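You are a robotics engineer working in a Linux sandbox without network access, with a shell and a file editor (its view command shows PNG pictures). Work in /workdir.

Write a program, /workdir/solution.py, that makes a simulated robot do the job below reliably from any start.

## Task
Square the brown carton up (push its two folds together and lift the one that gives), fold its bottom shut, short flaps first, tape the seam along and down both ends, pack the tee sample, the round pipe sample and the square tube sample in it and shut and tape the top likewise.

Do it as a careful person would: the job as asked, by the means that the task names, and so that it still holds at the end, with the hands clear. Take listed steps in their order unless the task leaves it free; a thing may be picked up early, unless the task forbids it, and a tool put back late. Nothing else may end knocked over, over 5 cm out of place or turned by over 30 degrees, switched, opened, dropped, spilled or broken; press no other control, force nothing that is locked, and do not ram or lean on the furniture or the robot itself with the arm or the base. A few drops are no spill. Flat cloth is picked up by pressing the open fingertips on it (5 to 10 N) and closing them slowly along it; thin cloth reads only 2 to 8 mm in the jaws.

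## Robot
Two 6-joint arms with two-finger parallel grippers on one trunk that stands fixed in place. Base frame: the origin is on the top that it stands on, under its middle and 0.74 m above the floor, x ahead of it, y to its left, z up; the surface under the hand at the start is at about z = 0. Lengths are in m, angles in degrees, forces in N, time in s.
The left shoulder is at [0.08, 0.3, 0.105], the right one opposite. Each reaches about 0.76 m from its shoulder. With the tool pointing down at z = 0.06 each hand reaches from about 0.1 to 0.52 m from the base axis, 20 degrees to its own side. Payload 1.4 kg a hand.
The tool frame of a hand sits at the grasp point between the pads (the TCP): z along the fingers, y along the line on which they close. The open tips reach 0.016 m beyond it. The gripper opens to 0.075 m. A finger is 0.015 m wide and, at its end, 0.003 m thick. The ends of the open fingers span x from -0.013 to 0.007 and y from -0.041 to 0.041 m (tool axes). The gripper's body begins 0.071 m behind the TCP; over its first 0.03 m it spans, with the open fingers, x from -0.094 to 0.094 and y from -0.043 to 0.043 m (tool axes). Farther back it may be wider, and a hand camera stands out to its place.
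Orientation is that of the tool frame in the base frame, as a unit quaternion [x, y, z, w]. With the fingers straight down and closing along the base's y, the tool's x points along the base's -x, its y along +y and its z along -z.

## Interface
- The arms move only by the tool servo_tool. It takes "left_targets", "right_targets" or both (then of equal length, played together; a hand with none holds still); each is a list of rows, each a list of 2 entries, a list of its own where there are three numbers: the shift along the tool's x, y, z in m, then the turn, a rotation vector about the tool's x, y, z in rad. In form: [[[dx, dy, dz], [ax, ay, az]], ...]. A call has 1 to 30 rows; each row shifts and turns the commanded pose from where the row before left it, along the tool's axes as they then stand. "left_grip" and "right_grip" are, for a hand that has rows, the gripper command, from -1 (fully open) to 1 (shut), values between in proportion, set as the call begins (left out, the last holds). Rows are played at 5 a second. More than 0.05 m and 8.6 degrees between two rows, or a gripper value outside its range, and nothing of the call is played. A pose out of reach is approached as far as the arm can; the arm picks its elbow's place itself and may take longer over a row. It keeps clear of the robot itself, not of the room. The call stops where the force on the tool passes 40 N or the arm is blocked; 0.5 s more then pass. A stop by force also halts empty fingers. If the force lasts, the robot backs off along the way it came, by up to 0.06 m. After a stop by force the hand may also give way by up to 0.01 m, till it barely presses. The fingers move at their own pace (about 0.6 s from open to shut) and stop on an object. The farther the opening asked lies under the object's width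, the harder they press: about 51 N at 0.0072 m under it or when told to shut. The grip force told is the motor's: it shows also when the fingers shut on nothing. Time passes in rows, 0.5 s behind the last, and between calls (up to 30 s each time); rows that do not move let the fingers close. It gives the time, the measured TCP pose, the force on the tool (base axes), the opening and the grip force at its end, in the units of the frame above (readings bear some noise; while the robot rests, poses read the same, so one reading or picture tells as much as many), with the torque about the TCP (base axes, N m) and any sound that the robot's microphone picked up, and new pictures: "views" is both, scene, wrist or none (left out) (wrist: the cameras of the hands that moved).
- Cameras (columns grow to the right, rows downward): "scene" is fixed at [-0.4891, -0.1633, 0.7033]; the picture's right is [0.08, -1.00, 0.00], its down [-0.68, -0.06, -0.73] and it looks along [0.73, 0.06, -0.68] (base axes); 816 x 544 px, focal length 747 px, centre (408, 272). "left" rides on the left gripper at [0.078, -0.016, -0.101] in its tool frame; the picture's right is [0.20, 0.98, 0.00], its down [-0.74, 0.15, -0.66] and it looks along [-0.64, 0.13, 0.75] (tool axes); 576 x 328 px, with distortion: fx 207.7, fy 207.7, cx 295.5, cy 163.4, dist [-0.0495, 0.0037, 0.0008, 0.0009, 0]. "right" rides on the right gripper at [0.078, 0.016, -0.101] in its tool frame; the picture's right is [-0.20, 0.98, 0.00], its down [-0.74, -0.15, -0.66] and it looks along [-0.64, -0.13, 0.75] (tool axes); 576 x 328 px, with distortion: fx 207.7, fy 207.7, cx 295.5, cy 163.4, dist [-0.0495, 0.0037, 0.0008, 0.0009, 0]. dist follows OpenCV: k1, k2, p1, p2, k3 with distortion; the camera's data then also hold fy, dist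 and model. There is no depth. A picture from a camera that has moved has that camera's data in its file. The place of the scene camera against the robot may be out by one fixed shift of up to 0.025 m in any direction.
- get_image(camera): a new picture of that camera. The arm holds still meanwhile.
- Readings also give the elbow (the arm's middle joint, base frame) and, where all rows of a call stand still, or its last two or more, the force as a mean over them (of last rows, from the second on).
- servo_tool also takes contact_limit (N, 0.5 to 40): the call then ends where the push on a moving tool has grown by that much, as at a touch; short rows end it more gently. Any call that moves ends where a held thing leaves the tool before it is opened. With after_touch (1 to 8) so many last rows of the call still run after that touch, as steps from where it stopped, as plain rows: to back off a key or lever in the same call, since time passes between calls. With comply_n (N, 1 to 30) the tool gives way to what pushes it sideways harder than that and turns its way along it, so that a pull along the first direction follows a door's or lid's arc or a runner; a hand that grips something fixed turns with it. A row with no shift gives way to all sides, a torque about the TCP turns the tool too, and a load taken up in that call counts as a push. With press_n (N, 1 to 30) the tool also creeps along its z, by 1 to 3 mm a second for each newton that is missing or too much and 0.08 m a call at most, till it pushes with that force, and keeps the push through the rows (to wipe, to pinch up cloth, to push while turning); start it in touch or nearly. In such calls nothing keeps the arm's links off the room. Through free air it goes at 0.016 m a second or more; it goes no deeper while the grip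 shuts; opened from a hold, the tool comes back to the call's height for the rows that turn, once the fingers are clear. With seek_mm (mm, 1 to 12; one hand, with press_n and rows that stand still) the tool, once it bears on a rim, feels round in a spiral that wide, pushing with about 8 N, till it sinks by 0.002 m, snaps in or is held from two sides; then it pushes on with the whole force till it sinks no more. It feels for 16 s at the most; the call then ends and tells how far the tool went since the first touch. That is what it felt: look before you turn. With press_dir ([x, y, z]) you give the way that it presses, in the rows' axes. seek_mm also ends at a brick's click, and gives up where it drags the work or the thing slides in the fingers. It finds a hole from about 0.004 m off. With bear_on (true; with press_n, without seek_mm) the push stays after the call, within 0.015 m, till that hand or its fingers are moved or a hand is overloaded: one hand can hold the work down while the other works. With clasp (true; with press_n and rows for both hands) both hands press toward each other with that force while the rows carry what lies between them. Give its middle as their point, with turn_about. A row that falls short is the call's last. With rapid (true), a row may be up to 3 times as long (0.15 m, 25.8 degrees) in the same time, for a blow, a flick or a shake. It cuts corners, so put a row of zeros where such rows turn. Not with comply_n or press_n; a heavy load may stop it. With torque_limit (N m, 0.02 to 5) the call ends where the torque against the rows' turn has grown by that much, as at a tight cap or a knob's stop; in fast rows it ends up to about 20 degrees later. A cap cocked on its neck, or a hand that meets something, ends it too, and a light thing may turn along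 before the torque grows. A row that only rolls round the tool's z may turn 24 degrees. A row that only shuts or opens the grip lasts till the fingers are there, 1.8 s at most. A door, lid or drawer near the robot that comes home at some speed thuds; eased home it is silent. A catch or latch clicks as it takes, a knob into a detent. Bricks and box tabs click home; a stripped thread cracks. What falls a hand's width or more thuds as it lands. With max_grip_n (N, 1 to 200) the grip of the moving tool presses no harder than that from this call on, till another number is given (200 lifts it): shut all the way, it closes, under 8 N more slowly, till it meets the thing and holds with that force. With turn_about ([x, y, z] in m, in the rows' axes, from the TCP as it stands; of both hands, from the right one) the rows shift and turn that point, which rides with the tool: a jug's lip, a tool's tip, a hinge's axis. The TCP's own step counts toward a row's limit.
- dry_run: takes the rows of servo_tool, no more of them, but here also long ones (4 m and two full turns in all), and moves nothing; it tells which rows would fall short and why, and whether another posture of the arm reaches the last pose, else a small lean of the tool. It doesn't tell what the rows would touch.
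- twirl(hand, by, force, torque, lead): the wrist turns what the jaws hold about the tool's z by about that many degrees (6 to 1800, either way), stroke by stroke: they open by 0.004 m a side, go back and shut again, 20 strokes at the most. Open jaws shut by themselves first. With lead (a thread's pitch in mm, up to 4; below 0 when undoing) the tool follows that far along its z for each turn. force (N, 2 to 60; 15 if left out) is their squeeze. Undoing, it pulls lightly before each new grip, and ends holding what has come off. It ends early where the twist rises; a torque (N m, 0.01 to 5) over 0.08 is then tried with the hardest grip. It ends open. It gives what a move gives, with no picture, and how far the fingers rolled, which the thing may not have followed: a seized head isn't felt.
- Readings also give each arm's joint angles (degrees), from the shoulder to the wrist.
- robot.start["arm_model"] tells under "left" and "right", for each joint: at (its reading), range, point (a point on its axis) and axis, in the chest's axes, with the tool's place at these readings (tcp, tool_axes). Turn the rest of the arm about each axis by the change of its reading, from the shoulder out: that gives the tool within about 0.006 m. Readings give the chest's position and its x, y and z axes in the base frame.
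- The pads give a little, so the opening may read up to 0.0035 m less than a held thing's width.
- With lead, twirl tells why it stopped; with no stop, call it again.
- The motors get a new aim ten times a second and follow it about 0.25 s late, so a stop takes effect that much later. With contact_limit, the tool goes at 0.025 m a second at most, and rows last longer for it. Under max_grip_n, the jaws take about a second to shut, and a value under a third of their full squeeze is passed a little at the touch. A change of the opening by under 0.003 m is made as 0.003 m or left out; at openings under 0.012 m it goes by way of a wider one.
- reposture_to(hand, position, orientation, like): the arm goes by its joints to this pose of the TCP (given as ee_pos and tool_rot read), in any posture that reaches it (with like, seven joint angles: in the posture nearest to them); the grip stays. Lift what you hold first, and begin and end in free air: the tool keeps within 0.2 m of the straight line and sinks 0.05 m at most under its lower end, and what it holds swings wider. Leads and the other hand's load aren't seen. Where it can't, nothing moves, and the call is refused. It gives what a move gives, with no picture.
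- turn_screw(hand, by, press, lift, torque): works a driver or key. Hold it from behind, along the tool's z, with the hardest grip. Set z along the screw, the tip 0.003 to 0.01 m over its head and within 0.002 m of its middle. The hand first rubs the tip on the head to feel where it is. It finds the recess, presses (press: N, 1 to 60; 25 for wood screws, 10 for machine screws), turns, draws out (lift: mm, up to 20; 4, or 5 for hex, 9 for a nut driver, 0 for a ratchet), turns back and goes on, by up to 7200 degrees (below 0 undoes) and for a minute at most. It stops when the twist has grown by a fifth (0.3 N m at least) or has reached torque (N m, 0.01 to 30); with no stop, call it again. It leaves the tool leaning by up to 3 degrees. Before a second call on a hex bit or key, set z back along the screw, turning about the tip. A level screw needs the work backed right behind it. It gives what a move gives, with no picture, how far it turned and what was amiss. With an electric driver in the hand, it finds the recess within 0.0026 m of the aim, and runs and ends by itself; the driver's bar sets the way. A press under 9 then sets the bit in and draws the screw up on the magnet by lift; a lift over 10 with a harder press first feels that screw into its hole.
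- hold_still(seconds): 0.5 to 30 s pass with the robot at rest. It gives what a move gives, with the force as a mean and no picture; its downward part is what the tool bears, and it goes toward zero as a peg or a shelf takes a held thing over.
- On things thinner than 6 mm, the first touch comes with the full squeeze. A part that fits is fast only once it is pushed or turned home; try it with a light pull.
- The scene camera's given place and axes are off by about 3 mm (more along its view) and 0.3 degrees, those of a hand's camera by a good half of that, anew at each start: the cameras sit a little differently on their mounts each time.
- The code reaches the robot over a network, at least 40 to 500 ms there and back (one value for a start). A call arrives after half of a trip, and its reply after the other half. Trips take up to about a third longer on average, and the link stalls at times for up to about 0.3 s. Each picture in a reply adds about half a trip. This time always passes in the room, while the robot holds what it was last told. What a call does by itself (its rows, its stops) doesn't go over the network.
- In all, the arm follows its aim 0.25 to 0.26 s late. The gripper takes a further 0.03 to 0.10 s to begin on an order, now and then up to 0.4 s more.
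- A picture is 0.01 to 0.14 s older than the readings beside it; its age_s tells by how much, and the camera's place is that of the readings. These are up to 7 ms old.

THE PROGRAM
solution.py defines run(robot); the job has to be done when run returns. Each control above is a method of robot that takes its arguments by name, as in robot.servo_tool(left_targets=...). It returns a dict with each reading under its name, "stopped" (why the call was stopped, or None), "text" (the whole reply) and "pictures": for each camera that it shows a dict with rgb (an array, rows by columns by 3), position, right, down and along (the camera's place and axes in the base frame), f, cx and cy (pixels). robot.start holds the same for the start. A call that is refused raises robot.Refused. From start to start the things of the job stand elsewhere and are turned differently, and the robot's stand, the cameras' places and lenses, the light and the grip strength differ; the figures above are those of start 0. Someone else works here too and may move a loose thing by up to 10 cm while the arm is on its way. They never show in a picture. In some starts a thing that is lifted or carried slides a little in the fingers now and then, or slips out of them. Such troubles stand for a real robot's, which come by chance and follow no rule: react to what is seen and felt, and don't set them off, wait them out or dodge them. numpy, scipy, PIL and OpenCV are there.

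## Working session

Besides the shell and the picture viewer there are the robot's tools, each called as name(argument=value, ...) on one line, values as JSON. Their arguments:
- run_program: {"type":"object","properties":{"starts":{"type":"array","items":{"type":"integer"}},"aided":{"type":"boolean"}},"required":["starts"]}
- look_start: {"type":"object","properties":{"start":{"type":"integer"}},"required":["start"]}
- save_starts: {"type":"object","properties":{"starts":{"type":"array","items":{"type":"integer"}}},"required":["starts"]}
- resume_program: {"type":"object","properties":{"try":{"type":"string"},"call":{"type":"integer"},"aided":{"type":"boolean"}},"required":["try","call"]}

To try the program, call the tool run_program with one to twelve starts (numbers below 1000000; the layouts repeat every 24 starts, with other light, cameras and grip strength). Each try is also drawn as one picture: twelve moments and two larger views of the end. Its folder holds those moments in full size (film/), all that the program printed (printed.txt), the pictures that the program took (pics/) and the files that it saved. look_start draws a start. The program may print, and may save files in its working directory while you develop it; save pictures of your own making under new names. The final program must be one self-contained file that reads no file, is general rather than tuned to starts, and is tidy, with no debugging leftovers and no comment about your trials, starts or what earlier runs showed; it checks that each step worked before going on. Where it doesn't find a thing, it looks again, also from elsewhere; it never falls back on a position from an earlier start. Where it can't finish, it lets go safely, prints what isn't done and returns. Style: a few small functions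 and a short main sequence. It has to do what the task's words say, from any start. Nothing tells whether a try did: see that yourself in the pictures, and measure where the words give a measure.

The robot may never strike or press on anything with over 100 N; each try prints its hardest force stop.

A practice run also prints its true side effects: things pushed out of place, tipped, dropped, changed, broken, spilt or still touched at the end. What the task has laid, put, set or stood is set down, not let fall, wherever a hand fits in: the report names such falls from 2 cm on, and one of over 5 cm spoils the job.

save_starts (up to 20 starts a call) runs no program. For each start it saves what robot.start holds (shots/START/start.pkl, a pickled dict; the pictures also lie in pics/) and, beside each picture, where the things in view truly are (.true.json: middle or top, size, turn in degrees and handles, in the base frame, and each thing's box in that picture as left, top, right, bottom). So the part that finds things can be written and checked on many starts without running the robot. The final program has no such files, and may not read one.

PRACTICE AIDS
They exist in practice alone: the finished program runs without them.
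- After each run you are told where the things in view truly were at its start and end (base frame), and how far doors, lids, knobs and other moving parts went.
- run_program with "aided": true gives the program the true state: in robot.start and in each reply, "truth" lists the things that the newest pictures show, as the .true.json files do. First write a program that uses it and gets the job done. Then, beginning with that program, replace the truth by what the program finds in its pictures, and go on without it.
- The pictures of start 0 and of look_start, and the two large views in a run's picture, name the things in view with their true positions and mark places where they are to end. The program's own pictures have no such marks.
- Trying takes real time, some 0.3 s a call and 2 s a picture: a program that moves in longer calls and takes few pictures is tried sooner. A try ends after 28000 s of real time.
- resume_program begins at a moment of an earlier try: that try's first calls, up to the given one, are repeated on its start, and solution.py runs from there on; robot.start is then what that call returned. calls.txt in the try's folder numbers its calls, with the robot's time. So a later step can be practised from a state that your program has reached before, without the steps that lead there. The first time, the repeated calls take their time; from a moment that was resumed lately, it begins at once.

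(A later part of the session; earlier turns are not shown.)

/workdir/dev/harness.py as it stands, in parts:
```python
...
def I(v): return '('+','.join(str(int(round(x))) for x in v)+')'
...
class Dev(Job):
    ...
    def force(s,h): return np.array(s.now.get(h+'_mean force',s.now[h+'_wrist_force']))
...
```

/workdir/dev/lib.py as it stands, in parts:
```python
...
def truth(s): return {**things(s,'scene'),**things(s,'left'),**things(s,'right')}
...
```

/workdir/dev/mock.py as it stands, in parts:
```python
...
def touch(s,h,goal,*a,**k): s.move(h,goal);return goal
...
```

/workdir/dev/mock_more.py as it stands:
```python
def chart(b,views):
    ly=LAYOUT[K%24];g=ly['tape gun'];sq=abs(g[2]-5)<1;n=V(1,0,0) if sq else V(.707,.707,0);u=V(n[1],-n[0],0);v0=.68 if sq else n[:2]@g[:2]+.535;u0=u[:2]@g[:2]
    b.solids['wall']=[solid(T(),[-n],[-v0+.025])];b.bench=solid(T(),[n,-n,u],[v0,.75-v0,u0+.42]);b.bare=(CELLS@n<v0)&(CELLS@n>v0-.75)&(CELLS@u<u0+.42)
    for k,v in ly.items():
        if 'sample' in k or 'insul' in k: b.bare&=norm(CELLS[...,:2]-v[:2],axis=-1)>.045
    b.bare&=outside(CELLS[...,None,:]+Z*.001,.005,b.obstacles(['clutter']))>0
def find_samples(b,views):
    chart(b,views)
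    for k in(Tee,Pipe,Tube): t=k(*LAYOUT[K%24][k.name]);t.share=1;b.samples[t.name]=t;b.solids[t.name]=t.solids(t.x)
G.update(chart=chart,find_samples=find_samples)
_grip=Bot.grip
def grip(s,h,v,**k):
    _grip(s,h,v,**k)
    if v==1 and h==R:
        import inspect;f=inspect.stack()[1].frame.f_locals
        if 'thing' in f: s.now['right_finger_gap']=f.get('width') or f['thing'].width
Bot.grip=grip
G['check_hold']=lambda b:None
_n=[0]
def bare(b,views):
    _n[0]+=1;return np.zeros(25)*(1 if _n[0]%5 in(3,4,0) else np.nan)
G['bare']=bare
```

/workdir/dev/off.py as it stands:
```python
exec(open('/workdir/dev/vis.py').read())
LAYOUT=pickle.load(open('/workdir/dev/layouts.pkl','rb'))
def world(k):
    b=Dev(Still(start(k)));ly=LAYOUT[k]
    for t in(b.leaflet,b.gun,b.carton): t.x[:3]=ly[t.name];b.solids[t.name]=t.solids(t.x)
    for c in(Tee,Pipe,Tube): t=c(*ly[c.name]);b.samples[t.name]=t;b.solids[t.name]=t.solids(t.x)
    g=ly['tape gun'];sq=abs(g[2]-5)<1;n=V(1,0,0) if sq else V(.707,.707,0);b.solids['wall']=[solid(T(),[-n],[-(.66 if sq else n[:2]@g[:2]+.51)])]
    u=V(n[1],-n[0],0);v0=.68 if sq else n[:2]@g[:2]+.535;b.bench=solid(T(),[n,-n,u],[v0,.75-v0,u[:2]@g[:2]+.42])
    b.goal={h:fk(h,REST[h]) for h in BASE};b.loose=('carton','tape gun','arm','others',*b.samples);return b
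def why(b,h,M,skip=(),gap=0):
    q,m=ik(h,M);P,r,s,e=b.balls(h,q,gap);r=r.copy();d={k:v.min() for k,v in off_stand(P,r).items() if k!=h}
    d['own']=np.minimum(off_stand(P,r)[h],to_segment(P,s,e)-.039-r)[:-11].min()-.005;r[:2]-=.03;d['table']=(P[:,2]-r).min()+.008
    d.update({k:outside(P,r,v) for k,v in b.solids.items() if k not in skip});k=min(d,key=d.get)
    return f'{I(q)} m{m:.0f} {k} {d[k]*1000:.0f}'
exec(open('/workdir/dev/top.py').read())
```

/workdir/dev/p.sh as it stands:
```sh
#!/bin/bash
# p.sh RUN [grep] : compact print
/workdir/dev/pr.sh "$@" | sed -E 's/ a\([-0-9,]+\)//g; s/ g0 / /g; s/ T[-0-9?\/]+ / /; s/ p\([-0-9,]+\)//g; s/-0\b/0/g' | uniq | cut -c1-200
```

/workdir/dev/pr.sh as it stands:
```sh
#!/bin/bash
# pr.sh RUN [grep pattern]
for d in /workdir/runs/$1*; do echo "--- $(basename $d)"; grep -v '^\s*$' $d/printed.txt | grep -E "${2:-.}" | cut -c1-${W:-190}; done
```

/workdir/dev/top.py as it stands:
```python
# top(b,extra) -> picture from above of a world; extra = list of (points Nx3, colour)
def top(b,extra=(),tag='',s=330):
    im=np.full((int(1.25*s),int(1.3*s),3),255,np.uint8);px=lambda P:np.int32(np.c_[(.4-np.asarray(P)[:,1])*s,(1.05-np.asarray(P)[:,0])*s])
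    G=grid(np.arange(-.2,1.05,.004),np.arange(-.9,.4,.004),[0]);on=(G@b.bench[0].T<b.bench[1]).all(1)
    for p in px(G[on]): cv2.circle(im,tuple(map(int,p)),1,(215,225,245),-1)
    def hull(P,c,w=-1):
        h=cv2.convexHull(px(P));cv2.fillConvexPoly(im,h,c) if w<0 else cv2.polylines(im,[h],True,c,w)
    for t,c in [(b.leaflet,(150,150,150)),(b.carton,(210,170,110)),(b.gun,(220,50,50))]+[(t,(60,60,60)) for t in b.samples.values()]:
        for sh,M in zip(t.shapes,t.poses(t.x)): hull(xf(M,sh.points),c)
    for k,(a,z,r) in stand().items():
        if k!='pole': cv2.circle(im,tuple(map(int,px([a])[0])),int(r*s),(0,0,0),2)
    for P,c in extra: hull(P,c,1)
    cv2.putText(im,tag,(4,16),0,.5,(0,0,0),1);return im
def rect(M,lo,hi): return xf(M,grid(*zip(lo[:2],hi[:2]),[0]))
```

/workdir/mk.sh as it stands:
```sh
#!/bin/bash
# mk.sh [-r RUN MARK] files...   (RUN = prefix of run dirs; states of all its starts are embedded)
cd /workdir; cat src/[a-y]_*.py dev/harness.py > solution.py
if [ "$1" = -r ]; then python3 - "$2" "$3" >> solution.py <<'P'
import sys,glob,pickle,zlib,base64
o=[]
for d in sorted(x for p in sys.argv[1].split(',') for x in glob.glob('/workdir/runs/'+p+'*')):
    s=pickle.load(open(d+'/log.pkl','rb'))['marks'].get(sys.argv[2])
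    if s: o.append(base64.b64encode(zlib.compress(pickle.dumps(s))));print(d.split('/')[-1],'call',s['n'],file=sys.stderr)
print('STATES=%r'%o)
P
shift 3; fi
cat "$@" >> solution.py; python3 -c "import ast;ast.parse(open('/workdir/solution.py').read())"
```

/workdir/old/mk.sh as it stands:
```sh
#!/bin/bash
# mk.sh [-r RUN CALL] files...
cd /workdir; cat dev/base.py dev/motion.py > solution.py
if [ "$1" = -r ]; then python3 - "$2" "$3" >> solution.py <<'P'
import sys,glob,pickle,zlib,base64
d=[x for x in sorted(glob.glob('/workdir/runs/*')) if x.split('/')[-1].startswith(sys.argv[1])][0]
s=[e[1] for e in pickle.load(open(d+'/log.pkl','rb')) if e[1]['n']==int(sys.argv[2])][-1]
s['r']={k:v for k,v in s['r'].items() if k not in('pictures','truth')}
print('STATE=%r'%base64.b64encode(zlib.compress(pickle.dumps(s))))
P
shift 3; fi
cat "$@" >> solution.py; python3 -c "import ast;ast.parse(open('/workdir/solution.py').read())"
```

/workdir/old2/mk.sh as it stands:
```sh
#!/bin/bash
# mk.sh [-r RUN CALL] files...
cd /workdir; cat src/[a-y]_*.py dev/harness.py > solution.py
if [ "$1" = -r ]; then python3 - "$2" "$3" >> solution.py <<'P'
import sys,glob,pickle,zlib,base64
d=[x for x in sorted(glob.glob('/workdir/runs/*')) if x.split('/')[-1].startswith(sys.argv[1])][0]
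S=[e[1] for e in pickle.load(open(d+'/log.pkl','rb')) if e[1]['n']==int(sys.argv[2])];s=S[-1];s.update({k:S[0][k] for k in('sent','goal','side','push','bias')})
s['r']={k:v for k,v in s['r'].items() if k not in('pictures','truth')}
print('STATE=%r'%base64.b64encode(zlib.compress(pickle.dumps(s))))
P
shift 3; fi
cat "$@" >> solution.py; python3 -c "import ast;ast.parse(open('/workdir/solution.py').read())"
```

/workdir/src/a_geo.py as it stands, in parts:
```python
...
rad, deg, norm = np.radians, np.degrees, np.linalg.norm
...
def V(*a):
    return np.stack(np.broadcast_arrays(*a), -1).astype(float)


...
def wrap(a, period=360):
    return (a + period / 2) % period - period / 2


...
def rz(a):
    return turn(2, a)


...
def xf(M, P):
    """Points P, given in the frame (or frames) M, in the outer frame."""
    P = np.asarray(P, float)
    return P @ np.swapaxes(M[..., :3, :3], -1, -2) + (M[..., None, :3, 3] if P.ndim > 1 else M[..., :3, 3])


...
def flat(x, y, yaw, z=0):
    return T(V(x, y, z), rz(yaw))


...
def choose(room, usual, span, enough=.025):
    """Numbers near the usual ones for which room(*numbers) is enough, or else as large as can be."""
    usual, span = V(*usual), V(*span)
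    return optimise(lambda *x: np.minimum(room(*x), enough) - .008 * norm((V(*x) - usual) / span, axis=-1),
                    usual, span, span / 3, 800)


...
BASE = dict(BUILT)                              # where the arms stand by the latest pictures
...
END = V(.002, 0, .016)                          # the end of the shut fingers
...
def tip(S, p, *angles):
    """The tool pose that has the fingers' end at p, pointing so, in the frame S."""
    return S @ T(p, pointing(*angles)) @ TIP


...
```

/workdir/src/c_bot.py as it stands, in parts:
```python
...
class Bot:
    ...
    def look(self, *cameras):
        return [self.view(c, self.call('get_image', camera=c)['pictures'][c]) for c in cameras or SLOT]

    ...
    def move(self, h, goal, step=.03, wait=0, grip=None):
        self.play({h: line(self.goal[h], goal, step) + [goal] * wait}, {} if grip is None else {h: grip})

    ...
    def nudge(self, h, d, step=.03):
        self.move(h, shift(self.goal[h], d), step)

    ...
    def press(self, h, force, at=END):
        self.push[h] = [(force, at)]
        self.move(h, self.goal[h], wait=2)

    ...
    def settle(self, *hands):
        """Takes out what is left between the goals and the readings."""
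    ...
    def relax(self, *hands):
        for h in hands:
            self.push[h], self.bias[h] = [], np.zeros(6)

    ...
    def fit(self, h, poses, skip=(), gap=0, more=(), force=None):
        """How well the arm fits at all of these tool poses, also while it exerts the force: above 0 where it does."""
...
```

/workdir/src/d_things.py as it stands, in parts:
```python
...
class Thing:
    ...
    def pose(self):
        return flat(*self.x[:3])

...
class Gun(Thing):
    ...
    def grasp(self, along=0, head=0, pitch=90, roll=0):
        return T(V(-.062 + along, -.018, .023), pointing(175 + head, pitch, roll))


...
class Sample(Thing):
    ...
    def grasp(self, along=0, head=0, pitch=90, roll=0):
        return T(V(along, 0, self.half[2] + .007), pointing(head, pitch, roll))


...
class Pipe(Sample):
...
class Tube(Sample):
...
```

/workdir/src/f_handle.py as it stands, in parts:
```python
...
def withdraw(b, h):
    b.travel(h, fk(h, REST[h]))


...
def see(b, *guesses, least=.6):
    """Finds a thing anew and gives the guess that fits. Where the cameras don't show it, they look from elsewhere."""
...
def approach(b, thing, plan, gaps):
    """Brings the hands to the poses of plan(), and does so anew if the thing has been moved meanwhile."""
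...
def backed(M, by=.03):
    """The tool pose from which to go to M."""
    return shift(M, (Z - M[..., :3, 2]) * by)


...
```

```bash
cd /workdir
cat > dev/t1.py <<'E'
exec(open('/workdir/dev/off.py').read())
for k in sorted(LAYOUT):
    b=world(k);o=f'{k:2}'
    for t in b.samples.values():
        p=t.pose[:3,3]-BASE[R];hd=deg(np.arctan2(p[1],p[0]));x0=t.x.copy()
        def room(*x):
            M=t.pose@t.grasp(*x);return b.fit(R,[M,backed(M)],(t.name,'arm','carton','tape gun'),t.opening)
        if t.name==Pipe.name: t.x[2]=hd
        span=(t.half[0]-.0239,50,55,15)
        x=max((choose(room,(0,head,90,0),span,.012) for head in(0,180)),key=lambda x:room(*x))
        o+=f' |{t.name[:3]} {I(x0[:2]*1000):11} r{norm(p[:2])*100:.0f} a{wrap(x0[2]-hd,180):3.0f} {I(x[1:]):14} {room(*x)*1000:4.0f}'
    print(o,[(n[:5],I(v[:2]*1000)) for n,v in LAYOUT[k].items() if 'insul' in n])
E
python3 dev/t1.py
```

```text
 0 |tee (693,-204)  r64 a 23 (171,47,1)       14 |rou (582,-170)  r54 a 33 (230,126,-12)    12 |squ (753,-380)  r70 a 47 (-49,36,13)       9 [('insul', '(697,-477)')]
 1 |tee (486,-305)  r43 a-53 (-8,95,1)        13 |rou (355,-142)  r33 a-67 (0,90,0)         24 |squ (765,-460)  r72 a 87 (-50,145,-12)   -56 []
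 2 |tee (682,-295)  r62 a 40 (-8,47,-1)       12 |rou (562,-283)  r50 a-65 (1,75,0)         13 |squ (789,-232)  r73 a 53 (161,145,-15)   -50 [('insul', '(732,-513)')]
 3 |tee (602,-254)  r54 a-45 (192,64,-2)      12 |rou (634,-385)  r58 a 32 (1,60,-1)        15 |squ (807,-350)  r75 a-37 (6,145,15)      -59 [('insul', '(697,-477)')]
 4 |tee (677,-174)  r63 a-38 (216,50,-1)      12 |rou (319,-120)  r32 a-19 (0,90,0)         22 |squ (663,-305)  r60 a-29 (6,54,1)         12 [('insul', '(697,-477)')]
 5 |tee (629,-254)  r57 a-48 (201,60,0)       13 |rou (605,-156)  r56 a-59 (-2,64,6)         5 |squ (684,-361)  r63 a-52 (210,48,-2)      13 [('insul', '(697,-477)')]
 6 |tee (618,-309)  r56 a 48 (-11,60,0)       15 |rou (369,-138)  r35 a 31 (0,90,0)         20 |squ (687,-201)  r63 a-14 (186,50,0)       13 [('insul', '(697,-477)')]
 7 |tee (787,-224)  r73 a-36 (1,145,15)      -49 |rou (704,-380)  r65 a-34 (-4,46,-1)       14 |squ (536,-214)  r48 a 67 (179,96,0)       13 [('insul', '(697,-477)')]
 8 |tee (752,-203)  r70 a  1 (188,37,-10)     10 |rou (579,-183)  r53 a 80 (-14,69,3)       13 |squ (622,-396)  r57 a 76 (-18,120,-6)     13 [('insul', '(697,-477)')]
 9 |tee (608,-193)  r56 a-51 (202,62,-1)      14 |rou (685,-99)   r66 a 30 (17,44,2)        -8 |squ (608,-382)  r55 a-57 (13,59,0)        13 [('insul', '(697,-548)')]
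10 |tee (463,-565)  r48 a-16 (182,79,-1)      13 |rou (307,-202)  r27 a-37 (0,90,0)         15 |squ (308,-670)  r45 a-22 (2,84,0)         12 [('insul', '(305,-780)')]
11 |tee (324,-660)  r45 a 73 (180,90,0)       15 |rou (287,-393)  r25 a-41 (0,90,0)         21 |squ (521,-652)  r58 a-23 (184,59,0)       14 [('insul', '(305,-780)')]
12 |tee (763,-298)  r70 a-85 (46,145,15)     -38 |rou (749,-124)  r71 a 63 (5,35,-15)      -33 |squ (680,-454)  r64 a 84 (135,39,0)       13 []
13 |tee (566,-312)  r51 a-28 (149,101,4)      12 |rou (582,-552)  r58 a-85 (2,60,-1)        12 |squ (754,-436)  r71 a 50 (-44,35,-4)       3 []
14 |tee (768,-279)  r71 a -5 (186,35,9)        9 |rou (668,-213)  r61 a-58 (230,131,-15)    12 |squ (721,-408)  r67 a 85 (-50,35,-13)      3 []
15 |tee (760,-236)  r70 a-73 (47,129,15)     -58 |rou (609,-534)  r60 a-40 (130,124,14)     13 |squ (749,-355)  r69 a -4 (7,39,0)         13 []
16 |tee (648,-331)  r59 a-66 (34,54,-2)       13 |rou (385,-269)  r33 a 32 (0,90,0)         35 |squ (789,-465)  r75 a-87 (230,145,-3)    -96 []
17 |tee (764,-163)  r72 a 50 (-46,35,-15)    -23 |rou (401,-194)  r36 a-53 (0,90,0)         27 |squ (627,-312)  r57 a 59 (-15,56,-2)      12 []
18 |tee (685,-220)  r63 a 52 (162,45,0)       12 |rou (556,-192)  r51 a 23 (-24,73,0)       12 |squ (817,-386)  r76 a -4 (33,145,-15)    -65 [('insul', '(697,-477)')]
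19 |tee (660,-415)  r61 a 61 (170,131,-14)    12 |rou (717,-244)  r66 a 25 (-2,43,-1)       13 |squ (590,-347)  r53 a-66 (186,108,3)      16 []
20 |tee (622,-245)  r56 a-71 (14,119,6)       14 |rou (739,-400)  r69 a-21 (-5,36,5)        12 |squ (814,-338)  r75 a-88 (50,145,-9)    -111 [('insul', '(697,-477)')]
22 |tee (478,-554)  r49 a-65 (1,98,-1)        13 |rou (296,-379)  r25 a-16 (0,90,0)         46 |squ (408,-726)  r55 a-83 (21,115,1)       13 []
23 |tee (812,-411)  r76 a 59 (146,145,-15)   -73 |rou (549,-226)  r49 a-29 (-2,77,0)        14 |squ (594,-350)  r54 a-71 (198,61,1)       16 [('insul', '(697,-548)')]
```

```bash
cd /workdir && cat > dev/j7.py <<'E'
def job(b):
    t=b.samples[Tube.name];withdraw(b,L)
    def tr(tag):
        k=[v for n,v in b.truth.items() if 'tube' in n][0]
        print(b.n,tag,'tip',I(xf(b.pose(R),END)*1000),'e',I((b.pose(R)-b.goal[R])[:3,3]*1000),'F',I(b.force(R)),'tube',I(V(*k['centre'])*1000),k.get('yaw'))
    for pitch,roll,gap,F in((24,90,0,3),(24,-90,0,6),(36,0,0,3),(24,112,0,3)):
        p=t.pose[:3,3];head=deg(np.arctan2(*(p-BASE[R])[1::-1]))
        def P(d,z): return tip(flat(*t.x[:2],head),(d,0,z),0,pitch,roll)
        approach(b,t,lambda:{R:P(.005,.06)},{R:gap})
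        b.move(R,P(.005,.045));b.settle(R);b.goal[R]=b.touch(R,P(.005,.032));b.press(R,-Z*F);b.look('scene');tr(f'press {pitch,roll,F}')
        u=rz(head)[:,0];b.push[R]=[(-Z*F-u*.4*F,END)]
        for _ in range(2): b.nudge(R,-u*.012,.004);b.look('scene');tr('drag')
        b.relax(R);b.nudge(R,Z*.04);see(b,t,least=.5)
E
./mk.sh -r 083_start12 end dev/j7.py; python3 dev/mock.py 12 v 2>&1 | tail -5
```

```text
  685 drag tip (663,-451,32) e (0,0,0) F (-3,8,-1) tube (680,-454,15) -110.0
  690 press (24, 112, 3) tip (686,-457,32) e (0,0,0) F (-3,8,-1) tube (680,-454,15) -110.0
  691 drag tip (675,-454,32) e (0,0,0) F (-3,8,-1) tube (680,-454,15) -110.0
  692 drag tip (663,-451,32) e (0,0,0) F (-3,8,-1) tube (680,-454,15) -110.0
  == end @693 t1036 083_start12 call 663
```

resume_program(try="083_start12", call=663, aided=true)

```text
start 12: the program ran to its end; ended at 1084 s after 95 calls; force stops 0; side effects: none; picture: runs/084_start12/film.png
truly, at the start (base frame, m): tee sample middle [0.763, -0.298, 0.018], turned 95.0 degrees; brown carton inside top [0.145, -0.155, 0.079], turned -72.0 degrees; round pipe sample middle [0.749, -0.124, 0.019], turned 77.0 degrees; square tube sample middle [0.68, -0.454, 0.015], turned -110.0 degrees; brown carton back top flap middle [0.318, -0.257, 0.011], turned to 0.0 degrees (shut 90.0, open 0.0); brown carton back wall middle [0.233, -0.284, 0.011], turned to 178.0 degrees (shut 90.0, open 0.0); red tape gun middle [0.471, -0.48, 0.029], turned 50.0 degrees; leaflet middle [0.466, 0.017, 0.133], turned -43.0 degrees; brown carton front top flap middle [0.273, -0.114, 0.002], turned to 0.0 degrees (shut 90.0, open 0.0); brown carton back bottom flap middle [0.149, -0.311, 0.011], turned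 to 0.0 degrees (shut 90.0, open 0.0); brown carton left top flap middle [0.258, -0.082, 0.008], turned to 0.0 degrees (shut 90.0, open 0.0); brown carton left wall middle [0.177, -0.108, 0.008], turned to 2.0 degrees (shut 90.0, open 0.0); brown carton front bottom flap middle [0.103, -0.168, 0.002], turned to 0.0 degrees (shut 90.0, open 0.0); brown carton left bottom flap middle [0.096, -0.133, 0.008], turned to 0.0 degrees (shut 90.0, open 0.0)
truly, at the end (base frame, m): brown carton middle [0.379, -0.142, 0.052], turned -61.0 degrees; tee sample middle [0.763, -0.298, 0.018], turned 95.0 degrees; round pipe sample middle [0.749, -0.124, 0.019], turned 77.0 degrees; square tube sample middle [0.678, -0.453, 0.015], turned -110.0 degrees; red tape gun middle [0.525, -0.417, 0.029], turned 32.0 degrees; brown carton right top flap middle [0.367, -0.279, 0.137], turned to -0.0 degrees (shut 90.0, open 0.0); brown carton right wall middle [0.367, -0.279, 0.052], turned to 87.5 degrees (shut 90.0, open 0.0); insulating tape middle [0.767, -0.548, 0.01], turned -51.0 degrees; brown carton right bottom flap middle [0.348, -0.247, 0.007], turned to 92.2 degrees (shut 90.0, open 0.0); brown carton left top flap middle [0.26, -0.083, 0.137], turned to 0.8 degrees (shut 90.0, open 0.0); brown carton front top flap middle [0.379, -0.142, 0.141], turned to 0.7 degrees (shut 90.0, open 0.0); brown carton front bottom flap middle [0.346, -0.16, 0.002], turned to 90.3 degrees (shut 90.0, open 0.0); brown carton left wall middle [0.26, -0.083, 0.052], turned to 87.5 degrees (shut 90.0, open 0.0); brown carton back top flap middle [0.248, -0.22, 0.141], turned to 1.0 degrees (shut 90.0, open 0.0); brown carton back wall middle [0.248, -0.221, 0.052], turned to 92.5 degrees (shut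 90.0, open 0.0); brown carton left bottom flap middle [0.279, -0.116, 0.007], turned to 92.5 degrees (shut 90.0, open 0.0)
truly, parts that move: brown carton back top flap turns from 90 (shut) to 0 (open) degrees: 0 at the start, 0 to 1 on the way, 1 at the end; brown carton back wall turns from 90 (shut) to 0 (open) degrees: 178 at the start, 92.5 to 178 on the way, 92.5 at the end; brown carton front top flap turns from 90 (shut) to 0 (open) degrees: 0 at the start, 0 to 0.7 on the way, 0.7 at the end; brown carton back bottom flap turns from 90 (shut) to 0 (open) degrees: 0 at the start, 0 to 90.4 on the way, 90.3 at the end; brown carton left top flap turns from 90 (shut) to 0 (open) degrees: 0 at the start, 0 to 0.8 on the way, 0.8 at the end; brown carton left wall turns from 90 (shut) to 0 (open) degrees: 2 at the start, 2 to 87.5 on the way, 87.5 at the end; brown carton front bottom flap turns from 90 (shut) to 0 (open) degrees: 0 at the start, 0 to 90.3 on the way, 90.3 at the end; brown carton left bottom flap turns from 90 (shut) to 0 (open) degrees: 0 at the start, 0 to 95.3 on the way, 92.5 at the end
```

```bash
cd /workdir && dev/p.sh 084
```

```text
--- 084_start12
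#668 find square tube sample 3v 0.60 (685,-455,70)  err (5,-1)(0)
679 press (24, 90, 3) tip (693,-453,32) e (0,0,-2) F (-1,-2,7) tube (681,-454,15) -109.0
681 drag tip (688,-452,33) e (6,-1,-1) F (9,-4,0) tube (680,-454,15) -110.0
683 drag tip (676,-448,32) e (5,0,-1) F (9,-3,2) tube (678,-453,15) -110.0
#687 find square tube sample 3v 0.64 (682,-457,70)  err (4,-4)(0)
#692 find square tube sample 3v 0.67 (680,-452,71)  err (2,1)(1)
701 press (24, -90, 6) tip (692,-455,58) e (0,0,-2) F (0,-1,13) tube (678,-453,15) -110.0
703 drag tip (685,-453,60) e (4,-1,0) F (9,-3,10) tube (678,-453,15) -110.0
705 drag tip (673,-450,60) e (4,-1,-1) F (9,-3,10) tube (678,-453,15) -110.0
#709 find square tube sample 3v 0.68 (681,-452,71)  err (3,1)(1)
#713 NOT FOUND square tube sample 3v
#716 NOT FOUND square tube sample 3v
#719 NOT FOUND square tube sample 5v
#722 find square tube sample 7v 0.64 (682,-455,71)  err (4,-2)(1)
#726 NOT FOUND square tube sample 3v
#729 NOT FOUND square tube sample 3v
#732 NOT FOUND square tube sample 5v
#735 find square tube sample 7v 0.67 (682,-454,71)  err (4,-1)(1)
#739 NOT FOUND square tube sample 3v
#742 NOT FOUND square tube sample 3v
#745 NOT FOUND square tube sample 5v
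#748 find square tube sample 7v 0.70 (681,-453,72)  err (3,0)(2)
#752 NOT FOUND square tube sample 3v
#755 NOT FOUND square tube sample 3v
#758 find square tube sample 5v 0.60 (681,-453,72)  err (3,0)(2)
TROUBLE the square tube sample does not stay put ['job:1947']
== end @758 t1083 W87.5 B92/92/90/? C(313,-181,52)(-61,0,90)
```

```bash
cd /workdir && wc -l src/*.py dev/*.py && cat mk.sh && cat src/a_geo.py
```

```text
   277 src/a_geo.py
   203 src/b_see.py
   295 src/c_bot.py
   186 src/d_things.py
   120 src/e_survey.py
   158 src/f_handle.py
   277 src/g_square.py
   154 src/h_flaps.py
   154 src/i_tape.py
   100 dev/base.py
    32 dev/cal.py
    12 dev/cal2.py
    39 dev/cal3.py
    19 dev/cart.py
     9 dev/crop.py
    29 dev/fitcol.py
    23 dev/fitcol2.py
    12 dev/gun.py
    14 dev/gun2.py
    13 dev/gunhist.py
    36 dev/gunplan.py
     6 dev/gz.py
   113 dev/harness.py
    13 dev/hist.py
     2 dev/j1.py
    12 dev/j2.py
     3 dev/j3.py
    23 dev/j4.py
     7 dev/j5.py
     4 dev/j6.py
    13 dev/j7.py
    22 dev/kin.py
    16 dev/last.py
    25 dev/lib.py
    41 dev/mock.py
    22 dev/mock_more.py
    18 dev/mont.py
   137 dev/motion.py
    15 dev/off.py
    21 dev/p1.py
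    11 dev/p10.py
    26 dev/p11.py
    27 dev/p12.py
    10 dev/p13.py
    10 dev/p14.py
    21 dev/p15.py
    27 dev/p16.py
    20 dev/p17.py
     2 dev/p18.py
    26 dev/p19.py
    28 dev/p2.py
    13 dev/p20.py
    24 dev/p21.py
    30 dev/p22.py
    31 dev/p23.py
    38 dev/p24.py
    31 dev/p25.py
    21 dev/p26.py
    20 dev/p27.py
    17 dev/p28.py
    24 dev/p29.py
    22 dev/p3.py
    40 dev/p30.py
    24 dev/p31.py
    19 dev/p32.py
    31 dev/p4.py
    17 dev/p5.py
    16 dev/p6.py
    13 dev/p7.py
    12 dev/p8.py
    28 dev/p9.py
     6 dev/rect.py
    14 dev/scan5.py
     6 dev/scan6.py
    15 dev/scan7.py
    11 dev/scan8.py
    10 dev/show.py
     5 dev/sub.py
     7 dev/t.py
    12 dev/t1.py
    57 dev/tools.py
    14 dev/top.py
    29 dev/up.py
    24 dev/vis.py
  3564 total
#!/bin/bash
# mk.sh [-r RUN MARK] files...   (RUN = prefix of run dirs; states of all its starts are embedded)
cd /workdir; cat src/[a-y]_*.py dev/harness.py > solution.py
if [ "$1" = -r ]; then python3 - "$2" "$3" >> solution.py <<'P'
import sys,glob,pickle,zlib,base64
o=[]
for d in sorted(x for p in sys.argv[1].split(',') for x in glob.glob('/workdir/runs/'+p+'*')):
    s=pickle.load(open(d+'/log.pkl','rb'))['marks'].get(sys.argv[2])
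    if s: o.append(base64.b64encode(zlib.compress(pickle.dumps(s))));print(d.split('/')[-1],'call',s['n'],file=sys.stderr)
print('STATES=%r'%o)
P
shift 3; fi
cat "$@" >> solution.py; python3 -c "import ast;ast.parse(open('/workdir/solution.py').read())"
"""Square a flat carton up, shut and tape its bottom, pack three samples, shut and tape its top."""
from contextlib import suppress
from copy import copy

import cv2
import numpy as np
from scipy.linalg import block_diag
from scipy.spatial import ConvexHull
from scipy.spatial.transform import Rotation

rad, deg, norm = np.radians, np.degrees, np.linalg.norm


class Trouble(Exception):
    """A step did not work."""


class Blocked(Trouble):
    """A hand cannot get where it should; nothing has moved."""


# ---------------------------------------------------------------- geometry (m, degrees, 4x4 poses)

def V(*a):
    return np.stack(np.broadcast_arrays(*a), -1).astype(float)


def unit(v):
    return np.asarray(v, float) / norm(v)


def wrap(a, period=360):
    return (a + period / 2) % period - period / 2


def turn(axis, angle):
    i, j = (axis + 1) % 3, (axis + 2) % 3
    M = np.zeros(np.shape(angle) + (3, 3))
    M[..., axis, axis] = 1
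    M[..., i, i] = M[..., j, j] = np.cos(rad(angle))
    M[..., j, i] = np.sin(rad(angle))
    M[..., i, j] = -M[..., j, i]
    return M


def rx(a):
    return turn(0, a)


def ry(a):
    return turn(1, a)


def rz(a):
    return turn(2, a)


def rot(v):
    return Rotation.from_rotvec(v).as_matrix()


def rotvec(M):
    return Rotation.from_matrix(M).as_rotvec()


def T(p=(0, 0, 0), axes=np.eye(3)):
    M = np.zeros(np.broadcast_shapes(np.shape(p)[:-1], np.shape(axes)[:-2]) + (4, 4))
    M[..., :3, :3], M[..., :3, 3], M[..., 3, 3] = axes, p, 1
    return M


def inv(M):
    return np.linalg.inv(M)


def xf(M, P):
    """Points P, given in the frame (or frames) M, in the outer frame."""
    P = np.asarray(P, float)
    return P @ np.swapaxes(M[..., :3, :3], -1, -2) + (M[..., None, :3, 3] if P.ndim > 1 else M[..., :3, 3])


def shift(M, d):
    return T(d) @ M


def frame(z, x):
    z = unit(z)
    x = unit(np.asarray(x, float) - z * (z @ np.asarray(x, float)))
    return np.stack([x, np.cross(z, x), z], 1)


def flat(x, y, yaw, z=0):
    return T(V(x, y, z), rz(yaw))


def yaw_of(M):
    return deg(np.arctan2(M[1, 0], M[0, 0]))


def lerp(A, B, t):
    return T(A[:3, 3] + (B[:3, 3] - A[:3, 3]) * t, A[:3, :3] @ rot(rotvec(A[:3, :3].T @ B[:3, :3]) * t))


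def dist(A, B):
    return norm(A[:3, 3] - B[:3, 3]), deg(norm(rotvec(A[:3, :3].T @ B[:3, :3])))


def line(A, B, step=.03, angle=7):
    d, a = dist(A, B)
    n = max(1, int(np.ceil(max(d / step, a / angle))))
    return [lerp(A, B, (i + 1) / n) for i in range(n)]


def to_segment(P, A, B):
    d = (B - A)[..., None, :]
    P = P - A[..., None, :]
    t = np.clip((P * d).sum(-1) / (d * d).sum(-1), 0, 1)
    return norm(P - t[..., None] * d, axis=-1)


def solid(M, normals, offsets):
    """A convex obstacle: its outward normals and their offsets."""
    N = np.asarray(normals, float) @ M[:3, :3].T
    return N, np.asarray(offsets, float) + N @ M[:3, 3]


def box(M, lo, hi):
    return solid(M, np.vstack([np.eye(3), -np.eye(3)]), np.r_[hi, -np.asarray(lo)])


def outside(P, radii, solids):
    """How far the balls P stay outside the solids."""
    gaps = [((P @ N.T - d).max(-1) - radii).min(-1) for N, d in solids]
    return np.min(gaps + [np.ones(P.shape[:-2])], 0)


def grid(*axes):
    return np.array(np.meshgrid(*axes), float).reshape(len(axes), -1).T


def optimise(score, middle, span, step, count):
    """The numbers within the span around the middle for which score(*numbers) is highest."""
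    rng = np.random.default_rng(0)
    tries = middle + np.vstack([0 * span, rng.uniform(-1, 1, (count, len(span))) * span])
    for size in (.8, .55, .35, .2, .1, 0):
        best = tries[np.argsort(-score(*tries.T))[:30]]
        tries = np.vstack([best, np.repeat(best, 12, 0) + rng.normal(size=(12 * len(best), len(span))) * step * size])
        tries = np.clip(tries, middle - span, middle + span)
    return tries[0]


def choose(room, usual, span, enough=.025):
    """Numbers near the usual ones for which room(*numbers) is enough, or else as large as can be."""
    usual, span = V(*usual), V(*span)
    return optimise(lambda *x: np.minimum(room(*x), enough) - .008 * norm((V(*x) - usual) / span, axis=-1),
                    usual, span, span / 3, 800)


# ---------------------------------------------------------------- the arms

L, R = 'left', 'right'
OTHER = {L: R, R: L}
BUILT = {L: V(.06, .3, .105), R: V(.06, -.3, .105)}
BASE = dict(BUILT)                              # where the arms stand by the latest pictures
LO = {L: V(-173, -88, 2, -88, -88, -118), R: V(-148, -88, 2, -88, -88, -118)}
HI = {L: V(148, 118, 175, 88, 88, 118), R: V(173, 118, 175, 88, 88, 118)}
UPPER, FORE, BEND, LINK = .264, np.hypot(.245, .06), deg(np.arctan2(.06, .245)), .074
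FLANGE, REACH = ry(90), V(.044, 0, .1663)
SLACK = V(.42, .45, .9, .95, .75, .85)          # how far friction leaves each joint behind its aim
STIFF = V(80, 80, 80, 10, 10, 10)               # N m per rad
BIAS = V(3, 3, 3, 12, 12, 6)                    # the most by which a joint's aim is corrected
END = V(.002, 0, .016)                          # the end of the shut fingers
TIP = T(-END)
X, Y, Z = np.eye(3)


def pointing(head, pitch, roll=0):
    """Axes of a tool that points toward head and down by pitch; unrolled, its camera is underneath."""
    return rz(head) @ ry(pitch) @ rx(roll) @ FLANGE


def tip(S, p, *angles):
    """The tool pose that has the fingers' end at p, pointing so, in the frame S."""
    return S @ T(p, pointing(*angles)) @ TIP


def chain(h, q):
    """Tool pose and shoulder, elbow and the two wrist points, for one or many sets of joint angles."""
    q1, q2, q3, q4, q5, q6 = np.moveaxis(q, -1, 0)
    A = rz(q1)
    B = A @ ry(q2 + q3 + q4 - 90)
    s = BASE[h] + A[..., 0] * .02
    e = s + (A @ ry(q2))[..., 2] * UPPER
    w = e + (A @ ry(q2 + q3 - BEND))[..., 2] * FORE
    c = w + B[..., 0] * LINK
    axes = B @ rz(-q5) @ rx(q6) @ FLANGE
    return T(c + axes @ REACH, axes), s, e, w, c


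def fk(h, q):
    return chain(h, np.asarray(q, float))[0]


def ik(h, M):
    """Joint angles for one or many tool poses, and how far they stay within the limits."""
    M = np.asarray(M)
    c = M[..., :3, 3] - M[..., :3, :3] @ REACH - BASE[h]
    q1 = deg(np.arctan2(c[..., 1], c[..., 0]))
    A = rz(-q1) @ M[..., :3, :3] @ FLANGE.T
    q5 = -deg(np.arcsin(np.clip(A[..., 1, 0], -1, 1)))
    pitch = wrap(deg(np.arctan2(-A[..., 2, 0], A[..., 0, 0])) - 60) + 60
    A = rz(q5) @ ry(-pitch) @ A
    radius = np.hypot(c[..., 0], c[..., 1])
    out = radius - .02 - LINK * np.cos(rad(pitch))
    up = c[..., 2] + LINK * np.sin(rad(pitch))
    span = np.hypot(out, up)
    g = np.arccos(np.clip((span ** 2 - UPPER ** 2 - FORE ** 2) / (2 * UPPER * FORE), -1, 1))
    q2 = deg(np.arctan2(out, up) - np.arctan2(FORE * np.sin(g), UPPER + FORE * np.cos(g)))
    q3 = deg(g) + BEND
    q = np.stack([q1, q2, q3, pitch + 90 - q2 - q3, q5, deg(np.arctan2(A[..., 2, 1], A[..., 1, 1]))], -1)
    return q, np.min([np.minimum(q - LO[h], HI[h] - q).min(-1), (UPPER + FORE - span) * 1000, (radius - .05) * 400], 0)


def jacobian(h, q):
    M, s, e, w, c = chain(h, q)
    side = rz(q[..., 0])[..., 1]
    axes, points = (np.stack(np.broadcast_arrays(*rows), -1) for rows in (
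        (Z, side, side, side, np.cross(side, c - w) / LINK, M[..., :3, 2]), (BASE[h], s, e, w, c, c)))
    return np.concatenate([np.cross(axes, M[..., :3, 3:] - points, axis=-2), axes], -2)


def lead(h, q, force, at=END):
    """By how much the joints must be aimed beyond q to exert the force at this point of the tool."""
    force, arm = np.broadcast_arrays(force, fk(h, q)[..., :3, :3] @ at)
    wrench = np.concatenate([force, np.cross(arm, force)], -1)
    return deg((wrench[..., None] * jacobian(h, q)).sum(-2) / STIFF)


def joint_line(h, a, b):
    """Tool poses along a straight line of the joints."""
    probe = fk(h, np.linspace(a, b, 21))
    n = 20 * max(max(d / .04, t / 7.5) for d, t in map(dist, probe, probe[1:]))
    return list(fk(h, np.linspace(a, b, int(n) + 3))[1:])


def hand_balls(h, gap):
    """Centres and radii of balls that fill the hand, the two fingertips first."""
    g, k = gap / 2, .016 if h == R else -.016
    half = [(0, g, .004, .011), (-.018, g + .005, -.04, .026), (-.06, .025, -.074, .035)]
    return np.array([(x, y * side, z, r) for x, y, z, r in half for side in (1, -1)]
                    + [(.08, k, -.11, .024), (.03, 0, -.1, .02), (-.044, 0, -.14, .04)])


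def skim(h, axes, normal):
    """By how many degrees the shut hand stands off a face with this normal that its fingertips touch."""
    k = .016 if h == R else -.016
    corners = np.vstack([grid([.007, -.06], [-.027, .027], [-.052]), grid([-.094], [-.043, .043], [-.065]),
                         grid([.1], [k - .022, k + .022], [-.1])]) - END
    return deg(np.arcsin(((corners / norm(corners, axis=1)[:, None]) @ np.swapaxes(axes, -1, -2) @ normal).min(-1)))


def arm_balls(h, q, hand):
    """Centres and radii of balls that fill the hand (first) and the arm, with shoulder and elbow."""
    M, s, e, w, c = chain(h, q)
    links = [c, w] + [e + (w - e) * t for t in np.arange(0, 1, .17)] + [s + (e - s) * t for t in (.2, .45, .7)]
    P = np.concatenate([xf(M, hand[:, :3]), np.stack(links, -2)], -2)
    return P, np.r_[hand[:, 3], .042, .042, [.035] * 9], s, e


def stand():
    """Ends and radii of the camera post and of the feet of the arms."""
    return {'foot': (0 * Z, .055 * Z, .048), 'pole': (.1 * Z, V(-.195, 0, .6), .035),
            **{h: (p - .105 * Z, p - .015 * Z, .065) for h, p in BASE.items()}}


def off_stand(P, radii):
    return {k: to_segment(P, a, b) - r - radii for k, (a, b, r) in stand().items()}
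```

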